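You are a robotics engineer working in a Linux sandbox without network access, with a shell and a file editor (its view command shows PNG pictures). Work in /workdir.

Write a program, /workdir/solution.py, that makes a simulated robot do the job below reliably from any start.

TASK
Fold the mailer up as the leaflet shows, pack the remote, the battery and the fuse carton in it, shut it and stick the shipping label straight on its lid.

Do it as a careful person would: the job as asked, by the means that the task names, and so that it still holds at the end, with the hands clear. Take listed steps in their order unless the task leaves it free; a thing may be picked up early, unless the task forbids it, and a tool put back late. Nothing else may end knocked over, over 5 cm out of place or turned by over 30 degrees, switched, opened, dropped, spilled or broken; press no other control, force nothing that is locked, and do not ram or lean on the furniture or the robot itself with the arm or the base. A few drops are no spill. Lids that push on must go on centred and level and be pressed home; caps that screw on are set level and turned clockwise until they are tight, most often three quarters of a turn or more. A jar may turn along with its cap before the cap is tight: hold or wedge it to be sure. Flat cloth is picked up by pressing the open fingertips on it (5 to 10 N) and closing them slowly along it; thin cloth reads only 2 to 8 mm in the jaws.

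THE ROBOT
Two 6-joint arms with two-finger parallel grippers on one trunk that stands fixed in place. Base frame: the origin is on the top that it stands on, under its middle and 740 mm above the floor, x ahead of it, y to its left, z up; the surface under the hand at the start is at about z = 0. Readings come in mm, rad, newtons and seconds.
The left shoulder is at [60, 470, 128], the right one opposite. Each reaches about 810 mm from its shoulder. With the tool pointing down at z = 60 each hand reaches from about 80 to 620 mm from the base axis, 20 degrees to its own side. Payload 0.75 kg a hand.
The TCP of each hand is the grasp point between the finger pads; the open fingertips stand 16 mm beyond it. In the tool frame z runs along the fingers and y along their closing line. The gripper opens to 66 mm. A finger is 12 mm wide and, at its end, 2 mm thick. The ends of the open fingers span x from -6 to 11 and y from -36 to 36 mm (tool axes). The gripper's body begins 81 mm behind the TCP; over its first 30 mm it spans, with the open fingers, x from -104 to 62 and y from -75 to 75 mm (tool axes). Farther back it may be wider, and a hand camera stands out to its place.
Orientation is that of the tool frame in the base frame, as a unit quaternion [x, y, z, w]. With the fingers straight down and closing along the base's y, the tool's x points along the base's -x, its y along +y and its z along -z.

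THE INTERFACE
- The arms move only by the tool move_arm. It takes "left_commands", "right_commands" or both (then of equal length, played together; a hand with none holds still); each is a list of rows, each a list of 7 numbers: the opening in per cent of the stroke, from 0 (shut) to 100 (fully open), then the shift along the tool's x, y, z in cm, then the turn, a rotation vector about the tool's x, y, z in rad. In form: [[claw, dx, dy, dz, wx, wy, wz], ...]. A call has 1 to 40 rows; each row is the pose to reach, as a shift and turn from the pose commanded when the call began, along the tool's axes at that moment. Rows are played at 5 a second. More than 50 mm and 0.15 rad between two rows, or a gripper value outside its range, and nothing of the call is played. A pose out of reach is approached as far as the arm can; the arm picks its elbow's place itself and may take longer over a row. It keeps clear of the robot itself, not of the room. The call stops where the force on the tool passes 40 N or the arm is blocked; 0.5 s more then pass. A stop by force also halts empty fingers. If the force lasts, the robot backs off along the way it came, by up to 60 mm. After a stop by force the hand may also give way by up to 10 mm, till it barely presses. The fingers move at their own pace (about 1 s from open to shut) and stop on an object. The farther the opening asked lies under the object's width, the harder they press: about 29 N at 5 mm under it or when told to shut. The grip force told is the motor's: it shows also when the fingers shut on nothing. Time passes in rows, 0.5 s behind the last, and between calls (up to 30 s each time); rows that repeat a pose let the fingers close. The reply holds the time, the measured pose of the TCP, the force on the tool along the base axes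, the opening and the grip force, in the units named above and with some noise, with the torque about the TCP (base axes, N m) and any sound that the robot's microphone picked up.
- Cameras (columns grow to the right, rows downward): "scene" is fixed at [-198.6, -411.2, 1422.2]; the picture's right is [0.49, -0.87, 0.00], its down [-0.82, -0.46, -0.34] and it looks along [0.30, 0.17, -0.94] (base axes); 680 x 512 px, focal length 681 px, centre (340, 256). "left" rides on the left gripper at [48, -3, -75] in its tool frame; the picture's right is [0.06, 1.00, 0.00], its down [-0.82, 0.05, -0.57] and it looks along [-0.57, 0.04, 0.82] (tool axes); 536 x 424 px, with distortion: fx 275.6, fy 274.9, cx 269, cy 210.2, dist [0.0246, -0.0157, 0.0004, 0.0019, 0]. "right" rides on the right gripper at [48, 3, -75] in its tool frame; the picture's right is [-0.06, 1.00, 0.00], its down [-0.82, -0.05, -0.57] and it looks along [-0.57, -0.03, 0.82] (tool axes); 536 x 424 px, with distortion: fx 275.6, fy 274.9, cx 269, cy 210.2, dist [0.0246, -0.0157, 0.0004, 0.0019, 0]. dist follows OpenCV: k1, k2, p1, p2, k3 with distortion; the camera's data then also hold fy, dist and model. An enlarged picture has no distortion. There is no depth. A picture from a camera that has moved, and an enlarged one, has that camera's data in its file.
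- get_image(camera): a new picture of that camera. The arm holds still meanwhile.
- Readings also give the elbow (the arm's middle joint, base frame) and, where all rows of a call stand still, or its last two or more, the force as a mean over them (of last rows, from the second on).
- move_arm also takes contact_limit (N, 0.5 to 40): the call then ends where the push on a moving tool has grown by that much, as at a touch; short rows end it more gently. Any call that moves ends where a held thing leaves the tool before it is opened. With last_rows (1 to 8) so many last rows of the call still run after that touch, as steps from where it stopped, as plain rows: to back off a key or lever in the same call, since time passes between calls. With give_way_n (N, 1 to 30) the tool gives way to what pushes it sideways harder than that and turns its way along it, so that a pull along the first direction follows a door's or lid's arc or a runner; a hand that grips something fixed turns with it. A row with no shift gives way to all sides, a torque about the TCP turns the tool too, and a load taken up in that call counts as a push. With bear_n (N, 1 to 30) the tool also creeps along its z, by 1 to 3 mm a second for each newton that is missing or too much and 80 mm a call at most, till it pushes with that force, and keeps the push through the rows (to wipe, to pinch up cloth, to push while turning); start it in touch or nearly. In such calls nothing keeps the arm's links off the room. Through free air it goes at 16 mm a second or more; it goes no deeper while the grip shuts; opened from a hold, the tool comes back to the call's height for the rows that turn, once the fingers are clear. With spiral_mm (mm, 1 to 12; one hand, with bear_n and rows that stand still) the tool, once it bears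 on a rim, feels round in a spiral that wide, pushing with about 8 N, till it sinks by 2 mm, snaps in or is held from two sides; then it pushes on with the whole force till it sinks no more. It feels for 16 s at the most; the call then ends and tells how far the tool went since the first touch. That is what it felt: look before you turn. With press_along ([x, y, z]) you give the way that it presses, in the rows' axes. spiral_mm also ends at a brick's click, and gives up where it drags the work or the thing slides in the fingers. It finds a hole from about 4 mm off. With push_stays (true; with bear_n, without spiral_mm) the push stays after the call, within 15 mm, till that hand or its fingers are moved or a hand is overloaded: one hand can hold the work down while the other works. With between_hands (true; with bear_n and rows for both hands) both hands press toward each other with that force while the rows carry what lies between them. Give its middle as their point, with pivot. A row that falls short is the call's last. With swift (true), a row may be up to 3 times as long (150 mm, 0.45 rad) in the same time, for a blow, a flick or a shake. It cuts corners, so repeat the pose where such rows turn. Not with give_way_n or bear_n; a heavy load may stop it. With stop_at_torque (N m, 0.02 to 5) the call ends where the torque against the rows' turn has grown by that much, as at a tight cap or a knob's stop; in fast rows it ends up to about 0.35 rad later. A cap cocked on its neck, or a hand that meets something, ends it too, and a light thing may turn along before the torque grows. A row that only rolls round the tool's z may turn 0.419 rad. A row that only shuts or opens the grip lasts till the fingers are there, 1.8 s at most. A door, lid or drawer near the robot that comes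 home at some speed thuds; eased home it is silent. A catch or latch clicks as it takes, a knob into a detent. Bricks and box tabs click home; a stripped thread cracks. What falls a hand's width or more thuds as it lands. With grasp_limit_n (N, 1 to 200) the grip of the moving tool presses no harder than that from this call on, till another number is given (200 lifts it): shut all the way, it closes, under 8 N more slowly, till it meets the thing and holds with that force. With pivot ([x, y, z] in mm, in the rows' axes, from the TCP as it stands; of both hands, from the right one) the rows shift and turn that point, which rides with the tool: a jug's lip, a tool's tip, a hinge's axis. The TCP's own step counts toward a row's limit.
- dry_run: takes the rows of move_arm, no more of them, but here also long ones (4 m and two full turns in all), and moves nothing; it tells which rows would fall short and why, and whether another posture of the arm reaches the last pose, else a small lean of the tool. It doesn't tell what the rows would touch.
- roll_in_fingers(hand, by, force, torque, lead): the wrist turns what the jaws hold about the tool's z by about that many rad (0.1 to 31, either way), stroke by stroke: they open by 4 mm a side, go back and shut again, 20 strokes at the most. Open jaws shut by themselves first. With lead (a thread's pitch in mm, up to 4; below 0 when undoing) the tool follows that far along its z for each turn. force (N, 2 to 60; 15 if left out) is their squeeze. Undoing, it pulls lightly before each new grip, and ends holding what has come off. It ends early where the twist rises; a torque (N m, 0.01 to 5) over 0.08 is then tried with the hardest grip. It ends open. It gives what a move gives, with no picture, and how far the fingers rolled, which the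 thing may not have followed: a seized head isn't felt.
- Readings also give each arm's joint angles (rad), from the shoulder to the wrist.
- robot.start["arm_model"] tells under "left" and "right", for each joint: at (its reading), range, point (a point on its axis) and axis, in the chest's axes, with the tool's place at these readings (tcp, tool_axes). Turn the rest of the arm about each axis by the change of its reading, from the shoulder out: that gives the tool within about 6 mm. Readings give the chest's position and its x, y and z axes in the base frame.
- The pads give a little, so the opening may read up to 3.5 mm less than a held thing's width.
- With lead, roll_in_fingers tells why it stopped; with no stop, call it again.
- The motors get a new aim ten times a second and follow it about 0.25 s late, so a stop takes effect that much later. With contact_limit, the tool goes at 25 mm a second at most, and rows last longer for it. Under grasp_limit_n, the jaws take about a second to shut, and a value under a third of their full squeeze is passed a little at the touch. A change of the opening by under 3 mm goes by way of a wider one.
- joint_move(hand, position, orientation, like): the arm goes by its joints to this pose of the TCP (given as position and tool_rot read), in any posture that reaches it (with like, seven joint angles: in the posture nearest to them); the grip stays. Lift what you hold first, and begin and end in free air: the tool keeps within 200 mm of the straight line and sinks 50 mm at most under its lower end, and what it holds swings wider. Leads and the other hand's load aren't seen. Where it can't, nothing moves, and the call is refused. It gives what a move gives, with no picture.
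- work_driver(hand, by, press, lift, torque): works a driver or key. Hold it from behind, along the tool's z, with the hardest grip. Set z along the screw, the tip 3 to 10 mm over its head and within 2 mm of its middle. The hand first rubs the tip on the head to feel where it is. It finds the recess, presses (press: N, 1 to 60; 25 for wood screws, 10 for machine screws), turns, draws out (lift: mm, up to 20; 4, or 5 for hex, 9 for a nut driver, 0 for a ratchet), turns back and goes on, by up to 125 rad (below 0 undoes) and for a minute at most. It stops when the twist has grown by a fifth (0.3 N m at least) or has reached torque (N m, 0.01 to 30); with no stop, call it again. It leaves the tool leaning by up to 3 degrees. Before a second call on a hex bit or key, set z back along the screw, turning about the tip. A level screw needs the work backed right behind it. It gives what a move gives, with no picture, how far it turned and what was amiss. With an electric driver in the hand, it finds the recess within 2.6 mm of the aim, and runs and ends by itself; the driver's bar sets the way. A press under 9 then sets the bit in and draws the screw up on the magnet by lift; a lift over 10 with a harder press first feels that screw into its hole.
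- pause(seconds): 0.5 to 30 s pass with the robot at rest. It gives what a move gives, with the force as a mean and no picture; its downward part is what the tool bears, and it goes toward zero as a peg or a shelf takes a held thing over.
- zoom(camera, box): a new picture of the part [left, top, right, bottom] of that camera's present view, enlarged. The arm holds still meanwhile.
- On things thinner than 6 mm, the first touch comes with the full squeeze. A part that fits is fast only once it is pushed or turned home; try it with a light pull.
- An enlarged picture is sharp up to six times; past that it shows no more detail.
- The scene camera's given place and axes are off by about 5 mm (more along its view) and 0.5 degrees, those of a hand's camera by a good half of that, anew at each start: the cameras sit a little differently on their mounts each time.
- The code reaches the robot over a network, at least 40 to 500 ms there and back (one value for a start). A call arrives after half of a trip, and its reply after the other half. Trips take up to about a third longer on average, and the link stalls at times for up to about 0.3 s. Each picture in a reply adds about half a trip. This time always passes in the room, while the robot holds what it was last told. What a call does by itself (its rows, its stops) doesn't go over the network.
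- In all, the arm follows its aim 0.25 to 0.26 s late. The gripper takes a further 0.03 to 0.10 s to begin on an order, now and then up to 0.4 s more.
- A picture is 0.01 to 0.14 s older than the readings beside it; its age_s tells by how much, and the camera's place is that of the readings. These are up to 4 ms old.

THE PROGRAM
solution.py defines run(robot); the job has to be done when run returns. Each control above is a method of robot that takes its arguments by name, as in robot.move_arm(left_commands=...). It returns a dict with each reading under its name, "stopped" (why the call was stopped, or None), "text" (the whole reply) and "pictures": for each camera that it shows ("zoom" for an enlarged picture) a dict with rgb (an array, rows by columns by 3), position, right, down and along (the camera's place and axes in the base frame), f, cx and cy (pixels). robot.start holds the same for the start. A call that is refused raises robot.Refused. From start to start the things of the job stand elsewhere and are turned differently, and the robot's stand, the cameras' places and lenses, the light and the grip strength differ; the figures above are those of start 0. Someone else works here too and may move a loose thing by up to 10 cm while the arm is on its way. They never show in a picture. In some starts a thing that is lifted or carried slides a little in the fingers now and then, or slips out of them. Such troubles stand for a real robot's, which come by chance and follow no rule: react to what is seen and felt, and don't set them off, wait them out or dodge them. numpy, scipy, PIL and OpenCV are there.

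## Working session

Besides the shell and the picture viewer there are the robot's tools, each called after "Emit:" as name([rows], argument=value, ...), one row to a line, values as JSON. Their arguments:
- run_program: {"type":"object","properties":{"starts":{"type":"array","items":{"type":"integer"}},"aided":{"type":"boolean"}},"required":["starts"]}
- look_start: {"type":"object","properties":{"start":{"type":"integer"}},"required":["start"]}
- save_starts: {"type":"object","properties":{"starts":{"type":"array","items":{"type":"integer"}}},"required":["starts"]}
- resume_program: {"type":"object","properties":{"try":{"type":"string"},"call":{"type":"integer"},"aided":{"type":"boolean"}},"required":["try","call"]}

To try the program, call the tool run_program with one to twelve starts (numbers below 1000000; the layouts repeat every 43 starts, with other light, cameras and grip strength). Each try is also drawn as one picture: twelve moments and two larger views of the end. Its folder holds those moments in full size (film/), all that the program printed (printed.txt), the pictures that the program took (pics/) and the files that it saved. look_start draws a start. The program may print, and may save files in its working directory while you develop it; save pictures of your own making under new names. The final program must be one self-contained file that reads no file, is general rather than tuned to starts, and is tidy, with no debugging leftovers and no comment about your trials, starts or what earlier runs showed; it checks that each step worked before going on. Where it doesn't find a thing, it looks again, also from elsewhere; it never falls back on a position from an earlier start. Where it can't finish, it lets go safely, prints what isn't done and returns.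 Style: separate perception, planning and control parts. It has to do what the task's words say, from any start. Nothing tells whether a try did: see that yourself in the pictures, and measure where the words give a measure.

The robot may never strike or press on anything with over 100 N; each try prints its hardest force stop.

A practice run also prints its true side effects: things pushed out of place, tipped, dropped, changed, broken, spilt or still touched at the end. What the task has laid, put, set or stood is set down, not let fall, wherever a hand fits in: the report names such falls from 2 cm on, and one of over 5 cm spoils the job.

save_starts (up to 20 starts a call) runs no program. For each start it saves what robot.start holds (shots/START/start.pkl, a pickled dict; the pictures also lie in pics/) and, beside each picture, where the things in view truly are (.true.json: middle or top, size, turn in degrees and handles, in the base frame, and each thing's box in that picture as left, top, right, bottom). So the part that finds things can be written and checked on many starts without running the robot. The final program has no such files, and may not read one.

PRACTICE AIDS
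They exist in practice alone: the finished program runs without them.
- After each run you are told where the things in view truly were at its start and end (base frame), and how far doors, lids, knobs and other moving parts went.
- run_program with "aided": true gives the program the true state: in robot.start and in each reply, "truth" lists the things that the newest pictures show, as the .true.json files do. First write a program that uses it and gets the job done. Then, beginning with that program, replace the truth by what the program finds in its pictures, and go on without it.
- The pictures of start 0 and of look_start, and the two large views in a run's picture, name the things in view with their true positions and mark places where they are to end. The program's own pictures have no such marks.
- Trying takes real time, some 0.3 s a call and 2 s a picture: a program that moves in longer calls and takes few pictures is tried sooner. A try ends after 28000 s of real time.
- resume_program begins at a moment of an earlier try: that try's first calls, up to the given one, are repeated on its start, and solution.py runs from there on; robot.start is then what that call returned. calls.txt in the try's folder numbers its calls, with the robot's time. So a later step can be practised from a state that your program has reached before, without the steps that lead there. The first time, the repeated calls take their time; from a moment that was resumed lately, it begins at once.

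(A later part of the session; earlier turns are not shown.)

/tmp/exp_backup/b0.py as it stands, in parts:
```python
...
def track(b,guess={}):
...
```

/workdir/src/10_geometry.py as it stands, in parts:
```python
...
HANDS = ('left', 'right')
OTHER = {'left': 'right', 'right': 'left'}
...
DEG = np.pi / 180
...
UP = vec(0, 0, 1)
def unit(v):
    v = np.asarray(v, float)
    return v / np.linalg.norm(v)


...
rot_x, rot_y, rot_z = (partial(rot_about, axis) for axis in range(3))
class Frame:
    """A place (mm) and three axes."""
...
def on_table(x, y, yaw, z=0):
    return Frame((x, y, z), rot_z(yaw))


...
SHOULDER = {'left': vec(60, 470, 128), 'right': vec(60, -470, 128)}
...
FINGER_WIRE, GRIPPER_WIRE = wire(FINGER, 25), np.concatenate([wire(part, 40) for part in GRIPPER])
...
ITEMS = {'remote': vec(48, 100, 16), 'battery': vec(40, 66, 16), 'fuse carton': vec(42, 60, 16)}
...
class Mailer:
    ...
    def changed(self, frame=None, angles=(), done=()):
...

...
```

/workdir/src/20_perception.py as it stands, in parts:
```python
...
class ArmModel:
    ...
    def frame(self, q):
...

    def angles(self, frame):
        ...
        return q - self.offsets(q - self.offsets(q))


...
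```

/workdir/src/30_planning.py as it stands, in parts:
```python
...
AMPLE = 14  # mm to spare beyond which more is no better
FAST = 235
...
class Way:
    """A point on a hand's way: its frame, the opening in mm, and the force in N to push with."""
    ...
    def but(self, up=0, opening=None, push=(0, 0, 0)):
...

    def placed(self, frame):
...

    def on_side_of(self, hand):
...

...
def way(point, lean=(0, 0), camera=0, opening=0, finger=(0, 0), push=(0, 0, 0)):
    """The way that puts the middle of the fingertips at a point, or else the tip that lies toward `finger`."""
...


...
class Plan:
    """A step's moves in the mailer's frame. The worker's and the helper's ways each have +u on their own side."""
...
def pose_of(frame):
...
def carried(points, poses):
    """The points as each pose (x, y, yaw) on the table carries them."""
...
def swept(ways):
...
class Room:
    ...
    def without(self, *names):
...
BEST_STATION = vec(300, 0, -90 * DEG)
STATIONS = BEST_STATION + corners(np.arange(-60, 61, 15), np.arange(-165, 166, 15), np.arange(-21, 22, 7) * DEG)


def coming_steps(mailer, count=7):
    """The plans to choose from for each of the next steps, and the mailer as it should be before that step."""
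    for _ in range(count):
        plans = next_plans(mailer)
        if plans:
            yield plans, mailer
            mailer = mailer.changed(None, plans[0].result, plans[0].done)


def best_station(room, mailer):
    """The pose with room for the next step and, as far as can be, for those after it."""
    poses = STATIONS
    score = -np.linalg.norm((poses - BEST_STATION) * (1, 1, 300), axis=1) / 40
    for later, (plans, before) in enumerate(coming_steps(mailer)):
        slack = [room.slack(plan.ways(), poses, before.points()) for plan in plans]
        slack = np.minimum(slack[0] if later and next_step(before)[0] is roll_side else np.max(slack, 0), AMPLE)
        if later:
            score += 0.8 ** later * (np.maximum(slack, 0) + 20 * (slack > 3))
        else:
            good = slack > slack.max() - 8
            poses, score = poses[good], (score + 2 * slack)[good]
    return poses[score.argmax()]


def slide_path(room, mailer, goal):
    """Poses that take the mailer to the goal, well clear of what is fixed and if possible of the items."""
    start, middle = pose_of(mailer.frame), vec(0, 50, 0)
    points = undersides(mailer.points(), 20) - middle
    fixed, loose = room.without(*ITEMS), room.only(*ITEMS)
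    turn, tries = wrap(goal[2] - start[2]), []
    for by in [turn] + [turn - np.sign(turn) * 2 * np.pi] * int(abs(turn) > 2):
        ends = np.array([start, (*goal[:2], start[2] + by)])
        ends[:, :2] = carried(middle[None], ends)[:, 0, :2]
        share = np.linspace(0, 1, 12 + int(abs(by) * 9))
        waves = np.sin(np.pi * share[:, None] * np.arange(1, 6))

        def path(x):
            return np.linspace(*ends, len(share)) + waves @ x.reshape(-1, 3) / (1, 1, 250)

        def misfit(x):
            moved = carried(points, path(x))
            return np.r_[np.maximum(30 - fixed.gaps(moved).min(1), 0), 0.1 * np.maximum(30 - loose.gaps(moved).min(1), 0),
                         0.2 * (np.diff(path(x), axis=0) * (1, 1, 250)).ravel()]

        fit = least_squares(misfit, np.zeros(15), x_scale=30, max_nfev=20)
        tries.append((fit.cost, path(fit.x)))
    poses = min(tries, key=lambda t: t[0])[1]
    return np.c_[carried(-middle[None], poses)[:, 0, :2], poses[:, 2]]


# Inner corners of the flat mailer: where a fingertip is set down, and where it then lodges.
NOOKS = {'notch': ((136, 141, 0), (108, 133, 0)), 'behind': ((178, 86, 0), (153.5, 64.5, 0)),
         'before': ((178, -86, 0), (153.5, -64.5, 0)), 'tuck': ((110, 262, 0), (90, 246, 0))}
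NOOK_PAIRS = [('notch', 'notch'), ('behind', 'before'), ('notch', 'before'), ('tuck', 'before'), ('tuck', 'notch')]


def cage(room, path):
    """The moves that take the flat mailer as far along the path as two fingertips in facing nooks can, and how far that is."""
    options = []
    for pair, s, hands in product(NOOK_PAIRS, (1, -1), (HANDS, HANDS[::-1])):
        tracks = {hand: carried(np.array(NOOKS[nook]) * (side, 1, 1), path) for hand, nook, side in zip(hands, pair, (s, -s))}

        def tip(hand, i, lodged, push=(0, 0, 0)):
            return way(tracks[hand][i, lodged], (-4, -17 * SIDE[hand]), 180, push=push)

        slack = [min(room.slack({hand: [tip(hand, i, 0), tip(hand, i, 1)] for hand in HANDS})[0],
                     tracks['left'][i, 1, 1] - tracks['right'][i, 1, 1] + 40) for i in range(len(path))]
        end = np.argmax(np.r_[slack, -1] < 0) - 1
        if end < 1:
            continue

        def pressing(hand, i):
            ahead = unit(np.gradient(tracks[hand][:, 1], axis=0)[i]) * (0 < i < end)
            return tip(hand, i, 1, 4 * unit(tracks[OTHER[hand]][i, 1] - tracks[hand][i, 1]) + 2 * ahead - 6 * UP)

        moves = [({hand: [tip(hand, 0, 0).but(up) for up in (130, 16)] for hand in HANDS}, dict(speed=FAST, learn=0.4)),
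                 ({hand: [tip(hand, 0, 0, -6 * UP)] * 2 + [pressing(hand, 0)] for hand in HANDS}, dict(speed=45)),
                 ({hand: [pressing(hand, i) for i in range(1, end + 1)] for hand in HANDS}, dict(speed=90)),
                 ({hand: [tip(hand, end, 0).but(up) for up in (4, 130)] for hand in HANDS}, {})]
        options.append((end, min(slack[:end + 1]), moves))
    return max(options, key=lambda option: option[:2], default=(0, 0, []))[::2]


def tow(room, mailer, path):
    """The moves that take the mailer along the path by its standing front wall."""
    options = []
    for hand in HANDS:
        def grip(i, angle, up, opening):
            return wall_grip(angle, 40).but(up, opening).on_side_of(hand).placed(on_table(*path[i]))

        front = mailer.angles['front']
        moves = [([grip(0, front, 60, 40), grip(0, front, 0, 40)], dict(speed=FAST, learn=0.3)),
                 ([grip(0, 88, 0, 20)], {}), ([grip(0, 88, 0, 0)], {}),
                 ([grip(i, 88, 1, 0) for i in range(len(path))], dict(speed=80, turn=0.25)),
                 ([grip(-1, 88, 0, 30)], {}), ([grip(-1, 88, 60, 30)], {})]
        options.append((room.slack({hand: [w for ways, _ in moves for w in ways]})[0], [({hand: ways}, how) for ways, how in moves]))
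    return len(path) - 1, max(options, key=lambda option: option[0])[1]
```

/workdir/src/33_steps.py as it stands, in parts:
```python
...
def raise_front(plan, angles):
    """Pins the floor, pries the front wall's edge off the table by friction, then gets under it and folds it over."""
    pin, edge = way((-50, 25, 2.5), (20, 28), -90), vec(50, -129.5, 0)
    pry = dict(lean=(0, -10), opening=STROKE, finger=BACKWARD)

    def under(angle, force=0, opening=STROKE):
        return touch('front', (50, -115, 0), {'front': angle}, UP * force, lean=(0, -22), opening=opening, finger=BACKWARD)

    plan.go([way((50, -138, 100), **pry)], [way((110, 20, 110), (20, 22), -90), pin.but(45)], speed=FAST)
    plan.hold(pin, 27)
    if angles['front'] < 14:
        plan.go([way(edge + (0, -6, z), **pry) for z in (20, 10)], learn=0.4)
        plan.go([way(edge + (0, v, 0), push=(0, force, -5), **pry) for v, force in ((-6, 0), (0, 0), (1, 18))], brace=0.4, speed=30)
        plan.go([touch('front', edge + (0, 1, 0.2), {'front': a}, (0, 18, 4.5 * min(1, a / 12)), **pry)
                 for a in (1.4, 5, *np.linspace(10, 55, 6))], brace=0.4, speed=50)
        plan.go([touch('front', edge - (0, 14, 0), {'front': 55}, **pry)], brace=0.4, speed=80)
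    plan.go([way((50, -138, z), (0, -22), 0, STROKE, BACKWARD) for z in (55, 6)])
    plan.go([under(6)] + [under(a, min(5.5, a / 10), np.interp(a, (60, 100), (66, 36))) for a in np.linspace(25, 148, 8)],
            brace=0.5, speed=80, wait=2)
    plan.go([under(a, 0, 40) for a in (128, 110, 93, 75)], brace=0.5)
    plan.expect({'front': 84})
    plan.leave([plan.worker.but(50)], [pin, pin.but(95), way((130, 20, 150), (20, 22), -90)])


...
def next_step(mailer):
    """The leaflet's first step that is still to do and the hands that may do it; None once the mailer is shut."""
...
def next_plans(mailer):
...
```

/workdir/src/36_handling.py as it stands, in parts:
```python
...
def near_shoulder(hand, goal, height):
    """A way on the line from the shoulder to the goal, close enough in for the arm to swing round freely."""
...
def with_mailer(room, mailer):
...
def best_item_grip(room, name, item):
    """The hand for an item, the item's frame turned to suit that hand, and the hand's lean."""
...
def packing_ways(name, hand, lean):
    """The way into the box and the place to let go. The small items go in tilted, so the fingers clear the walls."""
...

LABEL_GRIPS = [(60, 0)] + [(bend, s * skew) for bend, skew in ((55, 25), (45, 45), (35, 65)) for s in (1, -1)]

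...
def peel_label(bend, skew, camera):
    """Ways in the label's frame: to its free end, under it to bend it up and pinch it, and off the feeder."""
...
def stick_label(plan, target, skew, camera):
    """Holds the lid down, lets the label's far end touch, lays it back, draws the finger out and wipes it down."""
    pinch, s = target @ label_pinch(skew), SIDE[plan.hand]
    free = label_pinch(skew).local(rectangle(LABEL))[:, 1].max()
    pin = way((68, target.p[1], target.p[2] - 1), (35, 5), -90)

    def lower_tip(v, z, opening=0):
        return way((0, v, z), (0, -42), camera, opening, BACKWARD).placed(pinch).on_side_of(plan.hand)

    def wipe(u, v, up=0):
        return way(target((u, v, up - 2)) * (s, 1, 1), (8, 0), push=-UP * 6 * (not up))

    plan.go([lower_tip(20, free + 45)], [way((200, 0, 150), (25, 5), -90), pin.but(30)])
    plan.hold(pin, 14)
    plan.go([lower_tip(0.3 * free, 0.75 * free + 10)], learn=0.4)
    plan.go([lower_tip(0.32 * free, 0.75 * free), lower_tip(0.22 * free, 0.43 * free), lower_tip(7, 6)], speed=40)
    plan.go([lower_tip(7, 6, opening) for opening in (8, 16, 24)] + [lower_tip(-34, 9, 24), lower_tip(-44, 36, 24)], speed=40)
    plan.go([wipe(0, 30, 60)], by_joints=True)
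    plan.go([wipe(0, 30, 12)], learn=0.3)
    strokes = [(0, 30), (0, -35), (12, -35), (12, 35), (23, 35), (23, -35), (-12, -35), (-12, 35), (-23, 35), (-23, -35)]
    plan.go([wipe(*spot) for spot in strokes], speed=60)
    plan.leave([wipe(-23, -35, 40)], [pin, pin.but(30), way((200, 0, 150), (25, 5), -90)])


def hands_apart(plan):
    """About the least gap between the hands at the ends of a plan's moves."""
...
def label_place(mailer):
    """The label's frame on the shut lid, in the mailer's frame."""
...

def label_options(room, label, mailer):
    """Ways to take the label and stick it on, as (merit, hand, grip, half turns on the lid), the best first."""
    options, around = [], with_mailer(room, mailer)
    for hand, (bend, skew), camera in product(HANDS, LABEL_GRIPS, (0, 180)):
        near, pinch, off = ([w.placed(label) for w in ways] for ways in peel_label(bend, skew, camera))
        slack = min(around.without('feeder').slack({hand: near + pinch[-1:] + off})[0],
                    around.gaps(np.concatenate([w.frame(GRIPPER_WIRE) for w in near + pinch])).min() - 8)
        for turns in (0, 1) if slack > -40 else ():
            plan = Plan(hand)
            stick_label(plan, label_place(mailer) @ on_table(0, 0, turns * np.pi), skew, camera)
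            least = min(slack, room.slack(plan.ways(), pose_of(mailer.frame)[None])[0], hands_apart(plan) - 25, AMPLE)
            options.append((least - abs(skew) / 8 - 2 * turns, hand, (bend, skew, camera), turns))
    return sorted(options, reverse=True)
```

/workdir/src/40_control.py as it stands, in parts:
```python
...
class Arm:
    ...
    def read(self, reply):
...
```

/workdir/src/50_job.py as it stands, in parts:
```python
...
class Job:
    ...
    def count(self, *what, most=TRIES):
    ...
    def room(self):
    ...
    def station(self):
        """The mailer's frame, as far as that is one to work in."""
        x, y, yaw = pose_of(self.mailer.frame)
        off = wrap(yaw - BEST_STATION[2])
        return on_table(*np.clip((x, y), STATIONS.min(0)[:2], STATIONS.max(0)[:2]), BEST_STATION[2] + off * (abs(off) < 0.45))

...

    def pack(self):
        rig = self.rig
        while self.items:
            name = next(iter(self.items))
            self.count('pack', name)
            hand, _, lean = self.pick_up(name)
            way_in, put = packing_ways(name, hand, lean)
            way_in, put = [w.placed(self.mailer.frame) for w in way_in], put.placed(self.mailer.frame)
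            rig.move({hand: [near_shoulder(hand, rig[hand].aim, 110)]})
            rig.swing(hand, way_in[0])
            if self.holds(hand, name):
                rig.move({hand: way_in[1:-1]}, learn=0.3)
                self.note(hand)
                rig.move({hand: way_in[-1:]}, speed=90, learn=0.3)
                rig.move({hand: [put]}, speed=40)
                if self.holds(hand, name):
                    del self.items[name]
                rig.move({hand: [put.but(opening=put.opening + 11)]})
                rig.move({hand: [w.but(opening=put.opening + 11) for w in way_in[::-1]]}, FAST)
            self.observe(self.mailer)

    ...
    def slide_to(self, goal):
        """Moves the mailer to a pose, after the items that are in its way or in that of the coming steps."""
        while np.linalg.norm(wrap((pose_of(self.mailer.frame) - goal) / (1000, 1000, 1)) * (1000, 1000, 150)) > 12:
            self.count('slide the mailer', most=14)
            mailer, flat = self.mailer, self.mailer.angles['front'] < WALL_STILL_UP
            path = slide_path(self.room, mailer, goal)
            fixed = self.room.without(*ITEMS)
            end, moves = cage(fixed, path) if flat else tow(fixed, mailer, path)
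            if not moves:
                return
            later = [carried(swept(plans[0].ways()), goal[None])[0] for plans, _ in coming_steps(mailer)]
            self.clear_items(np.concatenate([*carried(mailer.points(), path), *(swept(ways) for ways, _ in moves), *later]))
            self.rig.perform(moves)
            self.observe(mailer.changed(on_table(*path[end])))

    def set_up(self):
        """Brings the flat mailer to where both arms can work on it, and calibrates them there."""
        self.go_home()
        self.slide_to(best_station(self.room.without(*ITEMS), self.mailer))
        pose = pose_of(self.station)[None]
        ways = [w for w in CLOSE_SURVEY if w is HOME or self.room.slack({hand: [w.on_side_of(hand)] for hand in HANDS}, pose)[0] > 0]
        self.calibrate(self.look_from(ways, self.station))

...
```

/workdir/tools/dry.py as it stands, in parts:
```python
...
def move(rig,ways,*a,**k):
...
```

```bash
cd /workdir && cat > tools/drysum.py <<'E'
import re,sys,collections
C=collections.defaultdict(list)
for f in sys.argv[1:]:
    cur=[]
    for l in open(f):
        if l.startswith('   !'): cur.append(l)
        else:
            n=l.split()[0]
            for w in cur:
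                where,what=w[5:].rsplit('->',1)
                for k,v in re.findall(r"(HANDS|[lr]q\d|[lr]jump|[lr]:\([^)]*\)|[lr]:\w+) (\S+)",what):
                    C[(where[:48].strip(),re.sub(r"^[lr]:?|, -?1|[(')]",'',k))].append((n,v))
            cur=[]
for k,v in sorted(C.items(),key=lambda kv:-len(kv[1])):
    v=[x for x in v if x[0] not in '1 5 16 18 24 26 37 39 40'.split()] if 'all' not in __import__('os').environ else v
    if v: print(len(v),k[0],'|',k[1],' '.join(f'{a}:{b}' for a,b in v[:3]))
E
python3 tools/drysum.py /tmp/d0.txt /tmp/d1.txt | cut -c1-140 | head -60; cat exp/lab0.py
```

```text
34 raise_front: plan.go([under(6)] + [under(a, min( | HANDS 0:-10 2:-10 4:-10
34 stick_label: plan.go([wipe(0, 30, 12)], learn=0. | HANDS 0:3 2:3 4:3
34 stick_label: plan.go([wipe(*spot) for spot in st | HANDS 0:-13 2:-13 4:-13
18 stick_label: plan.go([wipe(0, 30, 60)], by_joint | q2 0:0.20..0.20 4:0.20..1.53 6:0.20..1.06
6 slide | q2 0:0.20..0.90 2:0.20..0.80 2:0.20..0.70
17 stick_label: plan.go([wipe(*spot) for spot in st | q2 0:0.20..1.08 4:0.20..1.10 6:0.20..1.12
4 go_home: self.rig.move({hand: [HOME.on_side_of(h | tall 28:-6 32:-27 11:-16
2 go_home: self.rig.move({hand: [HOME.on_side_of(h | q2 2:0.30..1.29 14:0.20..1.52
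6 go_home: self.rig.move({hand: [HOME.on_side_of(h | wing 2:-2 8:-4 38:-1
9 stick_label: plan.go([lower_tip(7, 6, opening) f | tall 4:-5 10:-13 12:0
5 swing: self.move({hand: ways}, FAST, 0.73, learn | q2 0:0.20..1.95 8:0.20..2.00 3:0.20..1.80
5 stick_label: plan.go([lower_tip(20, free + 45)], | q2 0:0.20..0.20 8:0.20..0.20 3:0.20..0.20
5 pack: rig.move({hand: way_in[1:-1]}, learn=0.3) | q2 32:0.20..1.76 32:0.20..1.72 11:0.20..1.76
5 pack: rig.move({hand: [w.but(opening=put.opening | q2 32:0.20..1.87 32:0.20..1.87 11:0.20..1.87
3 pack: rig.move({hand: [w.but(opening=put.opening | jump 32:0.76 11:0.76 41:0.83
5 stick: rig.move({hand: near}, learn=0.4) | bases 0:-14 12:1 32:3
3 swing: self.move({hand: ways}, FAST, 0.73, learn | q5 8:-3.12..2.60 32:-3.04..2.29 41:-3.13..-0.94
6 stick_label: plan.go([wipe(0, 30, 12)], learn=0. | q2 0:0.20..0.32 4:0.27..0.51 6:0.30..0.52
3 pack: rig.move({hand: way_in[-1:]}, speed=90, le | q2 32:0.20..0.59 11:0.20..0.59 41:0.20..0.66
3 stick: rig.move({hand: pinch}, speed=35) | bases 0:-11 12:1 15:-6
3 swing: self.move({hand: ways}, FAST, 0.73, learn | tall 2:-12 7:-8 17:1
3 stick: rig.move({hand: off}, speed=40) | bases 0:-8 12:2 15:-4
3 stick_label: plan.go([lower_tip(0.32 * free, 0.7 | HANDS 0:-8 3:-8 27:-8
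3 stick_label: plan.go([lower_tip(7, 6, opening) f | HANDS 0:-8 3:-8 27:-8
4 stick_label: plan.go([wipe(0, 30, 60)], by_joint | tall 4:-0 10:-7 22:-7
2 stick: rig.move({hand: near}, learn=0.4) | q5 8:-3.13..3.08 41:-3.07..-2.66
1 fold_ears: plan.go([behind(start + 34, 70, 88), | jump 7:5.93
2 stick_label: plan.go([lower_tip(7, 6, opening) f | q2 0:0.20..0.55 8:0.20..0.67
2 stick_label: plan.go([wipe(0, 30, 60)], by_joint | HANDS 8:-1 41:-1
1 fold_ears: plan.go([between, way((175, 0, 105), | q5 7:1.41..3.00
1 fold_ears: plan.go([behind(start + 34, 70, 88), | q4 7:0.02..0.34
1 fold_ears: plan.go([behind(a, force=2.3 * (a > 1 | q4 7:0.14..0.22
1 fold_ears: plan.go([behind(a) for a in (130, 108 | q4 7:0.16..0.20
1 fold_ears: plan.leave([between], [pin, pin.but(9 | q5 7:1.28..3.00
1 pack: rig.move({hand: way_in[1:-1]}, learn=0.3) | jump 41:0.67
2 stick_label: plan.go([lower_tip(0.3 * free, 0.75 | q2 0:0.20..0.20 8:0.20..0.51
1 stick: rig.move({hand: pinch}, speed=35) | q5 8:-3.06..-2.99
2 stick_label: plan.go([lower_tip(20, free + 45)], | q5 8:-3.12..-3.08 32:-3.04..-2.98
1 swing: self.move({hand: ways}, FAST, 0.73, learn | bases 13:-5
1 stick: rig.move({hand: [near_shoulder(hand, off[ | q5 41:-3.10..3.11
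1 stick: rig.move({hand: [near_shoulder(hand, off[ | jump 41:6.21
1 fold_ears: plan.go([behind(start + 34, 70, 88), | q3 7:-2.79..3.14
1 stick_label: plan.go([lower_tip(0.32 * free, 0.7 | q2 0:0.20..0.55
1 stick: rig.move({hand: near}, learn=0.4) | jump 8:6.21
1 stick: rig.move({hand: off}, speed=40) | q5 8:-3.12..3.13
1 stick: rig.move({hand: off}, speed=40) | jump 8:6.25
1 stick_label: plan.go([lower_tip(0.3 * free, 0.75 | q5 8:-3.05..-2.90
1 stick: rig.move({hand: pinch}, speed=35) | q4 9:0.17..0.21
def label_test(b):
    rig=b.rig; snapL=lambda:rig.zoom(vec(275,-359,75)+np.array([[90,0,0],[-90,0,0],[0,90,0],[0,-90,0]]))
    M0=b.M; Wd=b.M@on_table(288,51,-89*DEG).inverse(); b.M=Wd@on_table(275,-359,-71*DEG,75)
    def lab(t):
        print(t,[(b.M.local(Wd(x['centre'])),x['yaw'],x.get('tilt'),x.get('foot_top_z')) for x in rig.robot.truth if 'label' in x['name']],b.M.local(rig[R].frame.p),rig[R].width,rig[R].force)
    az,inc=[(-90,60),(-22,14),(-60,35)][b.var]; n=vec(*cs(az))
    G=lambda p,o,f=None,inc=inc:b.way(R,p,n*(90-inc),az+90 if b.var!=1 else az-90,o,f)
    if b.var==0:
        b.mv(R,G((0,-40,90),66),learn=.4); rig.look(R)
        b.mv(R,G((0,-50,-16),60,n),learn=.4); rig.look(R); lab('front')
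        b.mv(R,G((0,-30,-14),60,n),speed=40); rig.look(R)
        b.mv(R,[G((0,-28,-7),50,n),G((0,-24,0),40,n),G((0,-20,4),30,n)],speed=30); rig.look(R); lab('bent')
        b.mv(R,[G((0,-20,4),o,n) for o in (22,14,7,0,0)]); lab('shut')
        b.mv(R,G((0,-10,25),0),speed=40); snapL(); lab('peel')
        b.mv(R,G((0,15,70),0),speed=40)
    else:
        p=vec(15,-30,0) if b.var==1 else vec(15,-27,0); d=vec(*n*cs(inc)[0],cs(inc)[1])
        b.mv(R,G(p+d*50+UP*60,40),learn=.4); rig.look(R)
        b.mv(R,G(p+vec(*n,0)*35,40),learn=.4); rig.look(R); lab('front')
        b.mv(R,G(p,40),speed=40,learn=.4); rig.look(R); b.mv(R,G(p,0)); rig.look(R); lab('shut')
        b.mv(R,G(p+(0,0,15),0),speed=40); rig.look(R); snapL(); lab('peel')
        b.mv(R,G(p+(0,15,60),0),speed=40)
    rig.look(R); snapL(); lab('off')
    b.M=M0; L1=b.way(L,(10,10,100),(25,20),-10,66); L2=b.way(L,(10,10,20),(25,20),-10,66); b.M=M0@on_table(50,60,-80*DEG); n=vec(1,0); az=0
    rig.move({R:G((60,0,130),0),L:L1}); rig.look(L); lab('shown')
    if b.var!=1:
        b.mv(L,L2)
        b.mv(R,G((60,0,50),0,None,48)); rig.look(L); lab('50')
        b.mv(R,G((66,0,30),0,None,48),speed=40); rig.look(L); lab('30')
        b.mv(R,G((72,0,8),0,None,48),speed=40); rig.look(L); lab('8')
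        b.mv(R,[G((72,0,8),o,n,48) for o in (8,16,24)]); rig.look(L); lab('open')
        b.mv(R,G((102,0,12),24,n,48),speed=30); rig.look(L); lab('away')
    else:
        b.mv(R,G((60,0,130),40)); wait(rig,2); rig.look(L); lab('open')
```

```bash
cd /workdir && python3 - <<'E'
import re
p='src/30_planning.py'; s=open(p).read()
a=s.index('def coming_steps'); b=s.index('def slide_path')
s=s[:a]+'''def coming_steps(mailer, count=7):
    """For each of the next steps, the ways to choose from, and points on the mailer as it should be by then."""
    for later in range(count):
        plans = next_plans(mailer)
        if later and next_step(mailer)[0] is roll_side:
            del plans[1:]
        if plans:
            yield [plan.ways() for plan in plans], mailer.points()
            mailer = mailer.changed(None, plans[0].result, plans[0].done)


def best_station(room, steps):
    """The pose with room for the first of the steps and, as far as can be, for those after it."""
    poses = STATIONS
    score = -np.linalg.norm((poses - BEST_STATION) * (1, 1, 300), axis=1) / 40
    for later, (choices, points) in enumerate(steps):
        slack = np.minimum(np.max([room.slack(ways, poses, points) for ways in choices], 0), AMPLE)
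        if later:
            score += 0.8 ** later * (np.maximum(slack, 0) + 20 * (slack > 3))
        else:
            good = slack > slack.max() - 8
            poses, score = poses[good], (score + 2 * slack)[good]
    return poses[score.argmax()]


'''+s[b:]
a=s.index('# Inner corners of the flat'); b=s.index('def tow(')
s=s[:a]+'''# Inner corners of the flat mailer: where a fingertip is set down, and where it then lodges.
NOOKS = {'notch': ((136, 141, 0), (108, 133, 0)), 'behind': ((174, 82, 0), (153.5, 64.5, 0)),
         'before': ((174, -82, 0), (153.5, -64.5, 0)), 'tuck': ((108, 260, 0), (90, 246, 0)),
         'thumb': ((0, -146, 0), (0, -123, 0))}
NOOK_PAIRS = [('notch', 'notch'), ('behind', 'before'), ('notch', 'before'), ('tuck', 'before'), ('tuck', 'notch'),
              ('behind', 'thumb'), ('notch', 'thumb')]


def arms_apart(tips):
    """For rows of places of both hands, how far each is from the other arm, seen from above."""
    gaps = []
    for hand in HANDS:
        arm, to = ((tips[h] - SHOULDER[hand])[:, :2] for h in (hand, OTHER[hand]))
        share = np.clip((arm * to).sum(1) / (arm * arm).sum(1), 0, 1)
        gaps.append(np.linalg.norm(to - arm * share[:, None], axis=1))
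    return np.min(gaps, 0)


def run_length(slack):
    """The last index up to which there is room, and the least slack till then."""
    end = np.argmax(np.r_[slack, -1] < 0) - 1
    return end, slack[:end + 1].min(initial=AMPLE)


def nook_posture(room, hand, track):
    """The axes in which a hand can follow a nook farthest, and its slack along the track."""
    options = []
    x, y, _ = SHOULDER[hand] - track[:12, 1].mean(0)
    for lean, veer, camera in product((16, 5), (0, -35, 35), (90, -90)):
        bearing = np.arctan2(y, x) / DEG + veer
        tip = way((0, 0, 0), rot_z(bearing * DEG)[:2, 0] * lean, bearing + camera)
        slack = np.min([room.slack({hand: [tip]}, track[:, lodged]) for lodged in (0, 1)], 0)
        options.append((run_length(slack), tip.frame.R, slack))
    return max(options, key=lambda option: option[0])[1:]


def cage(room, path):
    """How far along the path two fingertips in facing nooks can take the flat mailer, and the moves for that."""
    tracks = {(nook, s): carried(np.array(NOOKS[nook]) * (s, 1, 1), path) for nook, s in product(NOOKS, (1, -1))}
    postures = {(hand, nook): nook_posture(room, hand, tracks[nook]) for hand, nook in product(HANDS, tracks)}

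    def merit(nooks):
        apart = arms_apart({hand: tracks[nook][:, 1] for hand, nook in nooks.items()})
        return run_length(np.min([apart - 195, *(postures[pair][1] for pair in nooks.items())], 0))

    def tip(hand, i, lodged, push=(0, 0, 0)):
        return Way(Frame(tracks[nooks[hand]][i, lodged], postures[hand, nooks[hand]][0]), 0, push)

    def pressing(hand, i):
        own, other = (tracks[nooks[h]][:, 1] for h in (hand, OTHER[hand]))
        return tip(hand, i, 1, 4 * unit(other[i] - own[i]) + 2 * unit(np.gradient(own, axis=0)[i]) * (0 < i < end) - 6 * UP)

    nooks = max((dict(zip(hands, zip(pair, (s, -s)))) for pair, s, hands in product(NOOK_PAIRS, (1, -1), (HANDS, HANDS[::-1]))), key=merit)
    end = merit(nooks)[0]
    return end, [({hand: [tip(hand, 0, 0).but(130)] for hand in HANDS}, dict(speed=FAST, by_joints=True)),
                 ({hand: [tip(hand, 0, 0).but(16)] for hand in HANDS}, dict(speed=FAST, learn=0.4)),
                 ({hand: [tip(hand, 0, 0, -6 * UP)] * 2 + [pressing(hand, 0)] for hand in HANDS}, dict(speed=45)),
                 ({hand: [pressing(hand, i) for i in range(1, end + 1)] for hand in HANDS}, dict(speed=90)),
                 ({hand: [tip(hand, end, 0).but(up) for up in (4, 130)] for hand in HANDS}, {})]


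'''+s[b:]
s=s.replace('"""The moves that take the mailer along the path by its standing front wall."""','"""The path\'s end, and the moves that take the mailer there by its standing front wall."""')
open(p,'w').write(s)

p='src/33_steps.py'; s=open(p).read()
s=s.replace("way((-50, 25, 2.5), (20, 28), -90)","way((-50, 25, 2.5), (28, 29), -90)")
open(p,'w').write(s)

p='src/36_handling.py'; s=open(p).read()
s=s.replace("(35, 5), -90)\n","(42, 7), -90)\n").replace("* (s, 1, 1), (8, 0), push","* (s, 1, 1), (20, 0), push")
a=s.index('def label_options')
s=s[:a]+'''def label_plan(mailer, hand, grip, turns):
    plan = Plan(hand)
    stick_label(plan, label_place(mailer) @ on_table(0, 0, turns * np.pi), *grip[1:])
    return plan


def label_options(room, label, mailer):
    """Ways to take the label and stick it on, as (merit, hand, grip, half turns on the lid), the best first."""
    options, around = [], with_mailer(room, mailer)
    for hand, grip in product(HANDS, LABEL_GRIPS):
        near, pinch, off = ([w.placed(label) for w in ways] for ways in peel_label(*grip))
        slack = min(around.without('feeder').slack({hand: near + pinch[-1:] + off})[0],
                    around.gaps(np.concatenate([w.frame(GRIPPER_WIRE) for w in near + pinch])).min() - 8)
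        for turns in (0, 1) if slack > -40 else ():
            plan = label_plan(mailer, hand, grip, turns)
            least = min(slack, room.slack(plan.ways(), pose_of(mailer.frame)[None])[0], hands_apart(plan) - 15, AMPLE)
            options.append((least - abs(grip[1]) / 8 - 2 * turns, hand, grip, turns))
    return sorted(options, reverse=True)


def last_steps(room, mailer, items, label):
    """As coming_steps, for all that follows the folding: shutting, labelling and packing."""
    shut = mailer.changed(on_table(*BEST_STATION), {'back': 90, 'lid': 90, 'tuck': 90})
    ways = [label_plan(shut, *option[1:]).ways() for option in label_options(room, label, shut)[:1]]
    for name, item in items.items():
        hand, _, lean = best_item_grip(room, name, item)
        ways.append({hand: packing_ways(name, hand, lean)[0]})
    steps = list(coming_steps(mailer))
    return steps[:1] + [([some], mailer.points()) for some in ways] + steps[1:]


'''
s=s.replace("LABEL_GRIPS = [(60, 0)] + [(bend, s * skew) for bend, skew in ((55, 25), (45, 45), (35, 65)) for s in (1, -1)]",
"LABEL_GRIPS = {(bend, s * skew, camera) for (bend, skew), s, camera in product(((60, 0), (55, 25), (45, 45), (35, 65)), (1, -1), (0, 180))}")
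open(p,'w').write(s)

p='src/50_job.py'; s=open(p).read()
s=s.replace('''            if not moves:
                return
            later = [carried(swept(plans[0].ways()), goal[None])[0] for plans, _ in coming_steps(mailer)]''','''            if end < 1:
                return
            later = [carried(swept(choices[0]), goal[None])[0] for choices, _ in coming_steps(mailer, 7 * flat)]''')
s=s.replace("best_station(self.room.without(*ITEMS), self.mailer)","best_station(self.room.without(*ITEMS), coming_steps(self.mailer))")
s=s.replace('''    def pack(self):
        rig = self.rig
''','''    def pack(self):
        rig, fixed = self.rig, self.room.without(*ITEMS)
        self.slide_to(best_station(fixed, last_steps(fixed, self.mailer, self.items, self.label)))
''')
open(p,'w').write(s)
E
cat > tools/dryall.sh <<'E'
#!/bin/bash
cd /workdir; (timeout 560 python3 tools/dry.py $(seq 0 2 42) > /tmp/d0.txt 2>&1 & timeout 560 python3 tools/dry.py $(seq 1 2 42) > /tmp/d1.txt 2>&1; wait)
grep -hv '^   !' /tmp/d0.txt /tmp/d1.txt | sort -n | python3 -c "
import sys,re
for l in sys.stdin:
    if not l[0].isdigit(): print(l.rstrip()); continue
    print(l.split()[0],*re.findall(r'path-\d+|cage\S+|\w+\([lr]-\d+\)|FAIL.*',l),'tows',l.count('slide')-l.count('cage'),'park',l.count('PARK'),re.sub(r\"[' ]|ight|eft\",'',(re.findall(r'LABEL.*?\d\)(?= )',l)+[''])[0][5:]),end=' | ')
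"
E
chmod +x tools/dryall.sh; tools/dryall.sh; echo; python3 tools/drysum.py /tmp/d0.txt /tmp/d1.txt | cut -c1-120 | head -30
```

```text
0 cage31/31 tows 1 park 2 -0(r,(35,-65,180),1) | 1 cage29/35 cage15/15 tows 2 park 2 8(r,(60,0,0),0) | 2 cage27/49 cage28/28 tows 2 park 2 4(r,(45,45,180),0) | 3 cage14/14 tows 1 park 2 6(r,(45,-45,180),1) | 4 path-17 cage11/11 tows 2 park 2 8(r,(60,0,0),0) | 5 path-44 cage28/28 tows 4 park 1 -2(l,(45,-45,0),0) | 6 cage14/14 tows 1 park 1 8(r,(60,0,0),0) | 7 cage13/13 fold_ears(r-21) tows 5 park 2 8(r,(60,0,0),0) | 8 cage15/15 tows 3 park 2 4(r,(35,-65,180),1) | 9 cage15/15 tows 2 park 2 8(r,(60,0,0),0) | 10 cage14/14 tows 2 park 2 8(r,(60,0,0),0) | 11 cage16/16 fold_ears(r-2) tows 3 park 1 -2(r,(35,-65,180),1) | 12 cage15/15 tows 2 park 2 6(r,(45,-45,180),1) | 13 path-12 cage15/15 tows 5 park 1 8(r,(60,0,0),0) | 14 path-17 cage13/13 tows 1 park 3 8(r,(60,0,0),0) | 15 cage11/11 tows 1 park 1 4(r,(35,-65,180),1) | 16 cage13/13 fold_ears(r-19) tows 3 park 1 -7(r,(55,-25,0),0) | 17 cage12/12 tows 1 park 2 4(r,(45,45,180),0) | 18 path-42 cage25/32 path-13 cage15/15 tows 4 park 2 8(r,(60,0,0),0) | 19 cage13/13 tows 1 park 1 8(r,(60,0,0),0) | 20 cage16/16 tows 1 park 2 8(r,(60,0,0),0) | 21 cage11/11 tows 1 park 2 8(r,(60,0,0),0) | 22 cage11/11 tows 2 park 2 4(r,(35,-65,180),1) | 23 cage12/12 tows 1 park 2 8(r,(60,0,0),0) | 24 cage11/11 tows 3 park 3 6(r,(45,-45,180),1) | 25 cage11/11 tows 3 park 1 8(r,(60,0,0),0) | 26 cage20/28 cage16/16 tows 4 park 3 4(r,(45,-45,180),1) | 27 cage14/14 tows 1 park 3 4(r,(35,-65,180),1) | 28 path-12 cage14/14 tows 3 park 2 8(r,(60,0,0),0) | 29 cage18/18 tows 2 park 1 8(r,(60,0,0),0) | 30 cage15/15 tows 1 park 2 8(r,(60,0,0),0) | 31 cage17/17 tows 1 park 2 8(r,(60,0,0),0) | 32 path-2 cage15/15 tows 3 park 2 8(r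,(60,0,0),0) | 33 cage16/16 tows 1 park 3 -14(r,(35,65,180),0) | 34 cage11/11 tows 3 park 0 8(r,(60,0,0),0) | 35 cage15/15 tows 2 park 3 8(r,(60,0,0),0) | 36 cage13/13 tows 1 park 1 8(r,(60,0,0),0) | 37 path-59 cage18/31 cage19/19 stick_lab(l-1) tows 5 park 2 -39(l,(60,0,180),0) | 38 cage11/11 tows 2 park 2 8(r,(60,0,0),0) | 39 path-6 cage18/39 cage10/26 cage13/20 cage14/14 tows 4 park 3 -2(r,(60,0,0),0) | 40 cage14/14 fold_ears(r-22) tows 5 park 0 8(r,(60,0,0),0) | 41 path-8 cage11/11 tows 3 park 3 4(r,(45,-45,180),1) | 42 cage11/11 tows 2 park 1 4(r,(35,-65,180),1) | 
40 go_home: self.rig.move({hand: [HOME.on_side_of(h | wing 0:-2 2:-2 2:-2
34 raise_front: plan.go([under(6)] + [under(a, min( | HANDS 0:-2 2:-2 4:-2
10 swing: self.move({hand: ways}, FAST, 0.73, learn | q5 0:-3.01..-1.58 12:-3.02..-0.76 12:-3.04..0.07
10 stick: rig.move({hand: [near_shoulder(hand, off[ | q5 0:-3.04..-2.74 8:-3.02..-2.83 12:-3.10..-2.87
4 go_home: self.rig.move({hand: [HOME.on_side_of(h | tall 28:-6 32:-27 11:-16
1 fold_ears: plan.go([between, way((175, 0, 105), | q5 7:1.41..3.00
1 fold_ears: plan.go([behind(start + 34, 70, 88), | q4 7:0.02..0.34
1 fold_ears: plan.go([behind(start + 34, 70, 88), | jump 7:5.93
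1 fold_ears: plan.go([behind(a, force=2.3 * (a > 1 | q4 7:0.14..0.22
1 fold_ears: plan.go([behind(a) for a in (130, 108 | q4 7:0.16..0.20
1 fold_ears: plan.leave([between], [pin, pin.but(9 | q5 7:1.28..3.00
1 swing: self.move({hand: ways}, FAST, 0.73, learn | tall 2:-17
1 swing: self.move({hand: ways}, FAST, 0.73, learn | bases 13:-5
1 fold_ears: plan.go([behind(start + 34, 70, 88), | q3 7:-2.79..3.14
1 stick: rig.move({hand: [near_shoulder(hand, off[ | jump 3:6.27
```

```bash
cd /workdir && python3 - <<'E'
p='src/30_planning.py'; s=open(p).read()
s=s.replace("np.arange(-21, 22, 7) * DEG)","np.arange(-35, 36, 7) * DEG)")
s=s.replace('''        front = mailer.angles['front']
        moves = [([grip(0, front, 60, 40), grip(0, front, 0, 40)], dict(speed=FAST, learn=0.3)),''','''        front, aside = mailer.angles['front'], way((170, -70, 150), (10, -4), 0, 40).on_side_of(hand)
        moves = [([aside.placed(mailer.frame), grip(0, front, 45, 40), grip(0, front, 0, 40)], dict(speed=FAST, learn=0.3)),''')
s=s.replace("([grip(-1, 88, 60, 30)], {})]","([grip(-1, 88, 45, 30), aside.placed(on_table(*path[-1]))], dict(speed=FAST))]")
open(p,'w').write(s)
p='src/50_job.py'; s=open(p).read()
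s=s.replace("abs(off) < 0.45","abs(off) < 0.7")
s=s.replace('''        plan = Plan(hand)
        stick_label(plan, label_place(self.mailer) @ on_table(0, 0, turns * np.pi), *grip[1:])
        rig.move({hand: [near_shoulder(hand, off[-1], 240)]})
''','''        plan = label_plan(self.mailer, hand, grip, turns)
        rig.move({hand: [off[-1].but(50)]})
''')
open(p,'w').write(s)
p='src/33_steps.py'; s=open(p).read()
s=s.replace("way((-50, 25, 2.5), (28, 29), -90)","way((-50, 32, 2.5), (30, 30), -90)")
open(p,'w').write(s)
E
python3 tools/dry.py 7 16 40 2 3| cut -c1-420; sed -n 1,60p exp/dev.py; grep -n "def front" -A22 exp/b*.py | cut -c1-220 | head -30
```

```text
   ! raise_front: plan.go([under(6)] + [under(a, min(5.5, a / 10), n ->  HANDS 4
   ! fold_ears: plan.go([between, way((175, 0, 105), (46, 4), -100 ->  lq5 1.52..3.12
   ! fold_ears: plan.go([behind(start + 34, 70, 88), behind(start, ->  rq4 0.07..0.26 rq5 -2.80..3.01 rjump 5.81
   ! fold_ears: plan.go([behind(a, force=2.3 * (a > 10)) for a in  ->  rq3 -3.09..3.04 rq4 0.08..0.16 rjump 6.13
   ! fold_ears: plan.go([behind(a) for a in (130, 108, 86, 65)] +  ->  rq4 0.10..0.14
   ! fold_ears: plan.leave([between], [pin, pin.but(95), aside]) ->  lq5 1.39..3.12
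7 STATION[ 240  105 -104] path29 cage11/11 PARK bat[303 452] slide raise_fro(l11) raise_bac(l4) fold_ears(l8) STATION[ 255   60 -104] fold_ears(r-26) STATION[270  75 -83] path76 slide roll_side(l27) roll_side(r20) seat_rims(l40) fold_wing(l19) STATION[ 240   60 -104] path109 slide fold_wing(r26) LABEL 8('right', (60, 0, 0), 0) STATION[315  45 -97] path104 slide crease_li(l18) tuck_in(r55) press_lid(r31) LABEL 9('righ
   ! go_home: self.rig.move({hand: [HOME.on_side_of(hand).p ->  r:tall -38
   ! raise_front: plan.go([under(6)] + [under(a, min(5.5, a / 10), n ->  HANDS 4
   ! raise_back: plan.go([grip(0, 40, 110), grip(0, 40)], [pin.but( ->  r:tall 1
   ! raise_back: plan.go(helper=[pin, pin.but(4), pin.but(40), side ->  r:tall -5
   ! fold_ears: plan.go([between, way((175, 0, 105), (46, 4), -100 ->  lq5 1.47..3.08
   ! fold_ears: plan.go([behind(start + 34, 70, 88), behind(start, ->  r:feeder 3
   ! fold_ears: plan.go([behind(a, force=2.3 * (a > 10)) for a in  ->  r:feeder -4
   ! fold_ears: plan.go([behind(start + 34, 70, 88), behind(start, ->  rq4 0.07..0.28 rq5 -3.05..2.99 rjump 6.04
   ! fold_ears: plan.go([behind(a, force=2.3 * (a > 10)) for a in  ->  rq3 -3.08..3.05 rq4 0.09..0.26 rjump 6.12
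   ! fold_ears: plan.go([behind(a) for a in (130, 108, 86, 65)] +  ->  rq4 0.03..0.15 rjump 2.72
   ! fold_ears: plan.leave([between], [pin, pin.but(95), aside]) ->  lq5 1.34..3.08
   ! stick_label: plan.go([lower_tip(0.32 * free, 0.75 * free), lowe ->  HANDS -1
   ! stick_label: plan.go([lower_tip(7, 6, opening) for opening in ( ->  HANDS -1
16 STATION[300  90 -90] path51 cage13/13 PARK rem[445 377] slide raise_fro(r15) raise_bac(l9) fold_ears(l8) STATION[ 255   30 -111] path50 slide fold_ears(r-19) roll_side(r2) STATION[ 255  -90 -104] path41 slide roll_side(l15) seat_rims(l40) fold_wing(l21) fold_wing(r14) LABEL -7('right', (55, -25, 0), 0) STATION[285   0 -97] path85 slide crease_li(l14) tuck_in(r28) press_lid(r74) LABEL -7('right', (55, -25, 0), 0) s
   ! raise_front: plan.go([under(6)] + [under(a, min(5.5, a / 10), n ->  HANDS 4
   ! fold_ears: plan.go([between, way((175, 0, 105), (46, 4), -100 ->  lq5 1.43..3.01
   ! fold_ears: plan.go([behind(start + 34, 70, 88), behind(start, ->  r:feeder -6
   ! fold_ears: plan.go([behind(a, force=2.3 * (a > 10)) for a in  ->  r:feeder -7
   ! fold_ears: plan.go([behind(start + 34, 70, 88), behind(start, ->  rq3 -3.03..1.14 rq4 0.05..0.29 rq5 -3.05..2.79 rjump 5.84
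   ! fold_ears: plan.go([behind(a, force=2.3 * (a > 10)) for a in  ->  rq3 1.84..3.13 rq4 0.10..0.20
   ! fold_ears: plan.go([behind(a) for a in (130, 108, 86, 65)] +  ->  rq4 0.12..0.16
   ! fold_ears: plan.leave([between], [pin, pin.but(95), aside]) ->  lq5 1.30..3.01
40 STATION[240 120 -97] path21 cage14/14 slide raise_fro(r6) raise_bac(l14) STATION[ 240   30 -111] path25 slide fold_ears(l37) STATION[ 240   75 -104] path27 slide fold_ears(r-22) roll_side(r10) STATION[270  60 -83] path95 slide roll_side(l30) seat_rims(l40) fold_wing(l25) STATION[ 240   60 -104] path106 slide fold_wing(r26) LABEL 8('right', (60, 0, 0), 0) STATION[315  45 -97] path97 slide crease_li(l18) tuck_in(r55
   ! raise_front: plan.go([under(6)] + [under(a, min(5.5, a / 10), n ->  HANDS 4
2 STATION[300  60 -83] path18 cage27/49 PARK rem[ 72 259] PARK bat[251 401] slide path55 cage28/28 slide raise_fro(r21) raise_bac(l36) fold_ears(l17) fold_ears(r12) roll_side(l22) roll_side(r18) seat_rims(l80) fold_wing(l23) STATION[285   0 -97] path172 slide fold_wing(r25) LABEL 4('right', (45, 45, 180), 0) STATION[300   0 -90] path175 slide crease_li(l26) tuck_in(l39) press_lid(l73) LABEL 4('right', (45, 45, 180), 
   ! raise_front: plan.go([under(6)] + [under(a, min(5.5, a / 10), n ->  HANDS 4
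   ! swing: self.move({hand: ways}, FAST, 0.73, learn, by ->  rq5 -3.07..-1.30
3 STATION[300  60 -83] path35 cage14/14 PARK rem[452 339] PARK bat[599 271] slide raise_fro(r21) raise_bac(l17) fold_ears(l4) fold_ears(r42) roll_side(l23) roll_side(r18) seat_rims(l80) fold_wing(l23) fold_wing(r50) LABEL 6('right', (45, -45, 180), 1) STATION[300   0 -90] path188 slide crease_li(l26) tuck_in(l39) press_lid(l73) LABEL 6('right', (45, -45, 180), 1) stick_lab(r42) t=704 calls=261
import pickle, os, time, json
np.set_printoptions(precision=1,suppress=True,linewidth=200)
def axes(z,y=None,x=None):
    z=unit(z)
    if y is not None:
        x=unit(np.cross(y,z)); return np.c_[x,np.cross(z,x),z]
    y=unit(np.cross(z,x)); return np.c_[np.cross(y,z),y,z]
class Spy:
    def __init__(s,robot): s._r=robot; s.start=robot.start; s.Refused=robot.Refused; s.truth=robot.start.get('truth',[]); s.log=[]; s.n=0; s.rig=None
    def __getattr__(s,n):
        def f(**k):
            r=getattr(s._r,n)(**k); s.n+=1; s.truth=r.get('truth',s.truth)
            if n in('move_arm','pause'):
                extra=[l for l in r['text'].split('\n') if not l.startswith(('left_','right_','chest','time_s','left joints','right joints','stops so far'))]
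                if extra: print('   >>',s.n,extra)
                if s.rig: s.log.append((s.n,{a:b for a,b in r.items() if a not in('pictures','text')},{h:(inverse(h,s.rig[h].sent),s.rig[h].wanted.copy(),s.rig[h].lean.copy(),s.rig[h].bias.copy(),s.rig[h].aim.push,h+'_commands' in k) for h in HANDS}))
            return r
        return f
def tr(rig):
    o=''
    for t in sorted(rig.robot.truth,key=lambda t:t['name']):
        if t['name']=='mailer': o=f"M{[int(x) for x in t['centre']]} {t['yaw']:.0f} t{t['tilt']}"+o
        if 'now' in t and abs(t['now'])>.9: o+=' '+''.join(w[0] for w in t['name'].split()[1:])+f"={t['now']:.0f}"
    return o
def show(rig,M,tag,*hands):
    o=f'#{rig.robot.n} {tag}:'
    for h in hands:
        a=rig[h]; o+=f' {h[0]}{M.local(a.frame.p)} e{M.R.T@(a.frame.p-a.aim.frame.p)} F{(M.R.T@a.force).round().astype(int)} w{a.width:.0f}'
    print(o.replace('  ',' '),'|',tr(rig))
def snap(rig,M,c=(0,60,40),r=230):
    return rig.zoom(M(vec(*c)+np.array([[r,0,0],[-r,0,0],[0,r,0],[0,-r,0],[0,0,r/2]])))
def save(rig,name,**k):
    os.makedirs('/workdir/state',exist_ok=True)
    d=dict(rig.__dict__); d.pop('robot'); d['reply']={a:b for a,b in d['reply'].items() if a!='pictures'}
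    pickle.dump((d,rig.robot.n,k),open(f'/workdir/state/{name}.pkl','wb')); print('SAVED',name,'at call',rig.robot.n)
def load(robot,name):
    d,n,k=pickle.load(open(f'/workdir/state/{name}.pkl','rb')); robot.n=n
    rig=Rig.__new__(Rig); rig.__dict__.update(d); rig.robot=robot; robot.rig=rig; return rig,k
def run(robot):
    import sys,types
    mod=types.ModuleType('sol'); sys.modules['sol']=mod
    for n,c in list(globals().items()):
        if isinstance(c,type) and c.__module__==Spy.__module__ and c is not Spy: c.__module__='sol'; setattr(mod,n,c)
    spy=Spy(robot); t=time.time()
    try: main(spy)
    except AssertionError as e:
        import traceback; print('ASSERT',traceback.extract_tb(e.__traceback__)[-1].line[-60:])
    finally:
        pickle.dump(spy.log,open('log.pkl','wb')); print('real',round(time.time()-t),'s'); print('\n'*1990)
def fing(M,p,n,tilt,opening,flip=1):
    """lower (outer) finger's tip at p; hand leans toward n by tilt deg; closing line in the vertical plane of n"""
    n=unit(vec(*n[:2],0)); z=-n*np.sin(tilt*DEG)-UP*np.cos(tilt*DEG); lo=n*np.cos(tilt*DEG)-UP*np.sin(tilt*DEG)
    return M@Frame(vec(*p)-lo*(opening/2+1),axes(z,y=lo*flip))
def start_no(): return int(os.getcwd().split('start')[-1].split('_')[0].split('/')[0])
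def calib(robot):
    rig=Rig(robot); robot.rig=rig; rig.scene=View(robot.start['pictures']['scene'])
    for h in HANDS: rig[h].mount=rig[h].told_mount=(rig[h].tcp@Frame(TIP)).inverse()@View(robot.start['pictures'][h]).frame
    M=fit_blank(rig.scene,search_blank(rig.scene)[0],(8,4,3))
    views={h:[] for h in HANDS}
    for (u,v,z,lu,lv,a) in [(190,40,170,.0,0,0),(150,-30,100,.4,.5,.6),(130,40,90,.05,.1,.1),(160,130,120,.3,-.55,-.6),(190,20,100,.6,-.1,0)]:
exp/b0.py:46:def front_wall(b,top):
exp/b0.py-47-    rig=b.rig
exp/b0.py-48-    rig.move({R:[b.way(R,(150,-80,90),(15,0),-45,66),b.way(R,(50,-136,50),(0,-10),0,66,(0,-1))],L:[b.way(L,(80,20,60),(20,22)),b.way(L,(0,20,50),(20,28))]})
exp/b0.py-49-    hold(b,L,-50,25,(20,28),-90,f=27)
exp/b0.py-50-    lift(b,R,'front','front',(50,-129.5),(0,-1),0,55,17,4.5)
exp/b0.py-51-    track(b,{'front':22}); assert b.angles['front']>10
exp/b0.py-52-    def A(a,T=0,o=66):
exp/b0.py-53-        p,f=on('front',(50,-115,0),{'front':a},(0,0,T)); return b.way(R,p,(0,-22),0,o,(0,-1),f)
exp/b0.py-54-    b.mv(R,[b.way(R,(50,-138,z),(0,-22),0,66,(0,-1)) for z in (55,6)]); b.angles['front']=0
exp/b0.py-55-    work(b,R,[A(6)]+[A(x,min(5.5,x/10),np.interp(x,(60,100),(66,36))) for x in np.linspace(25,top,8)],speed=80); b.sh('over',R); wait(rig,3)
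exp/b0.py-56-    work(b,R,[A(x,0,40) for x in np.linspace(top-20,75,4)])
exp/b0.py-57-    b.mv(R,b.way(R,(50,-80,100),(0,-22),0,40,(0,-1))); track(b,{'front':88}); b.sh('rest',R)
exp/b0.py-58-def keep(b,tag): save(b.rig,f'{tag}{start_no()}',b={k:v for k,v in b.__dict__.items() if k!='rig'})
exp/b0.py-59-def again(robot,tag):
exp/b0.py-60-    rig,k=load(robot,f'{tag}{start_no()}'); b=Bench(rig,None); b.__dict__.update(k['b']); return b
exp/b0.py-61-def fresh(robot):
exp/b0.py-62-    rig,M=quick(robot); b=Bench(rig,M); b.var=(start_no()-22)//43; b.off=on_table(288,51,-89*DEG).inverse()@M; return b
```

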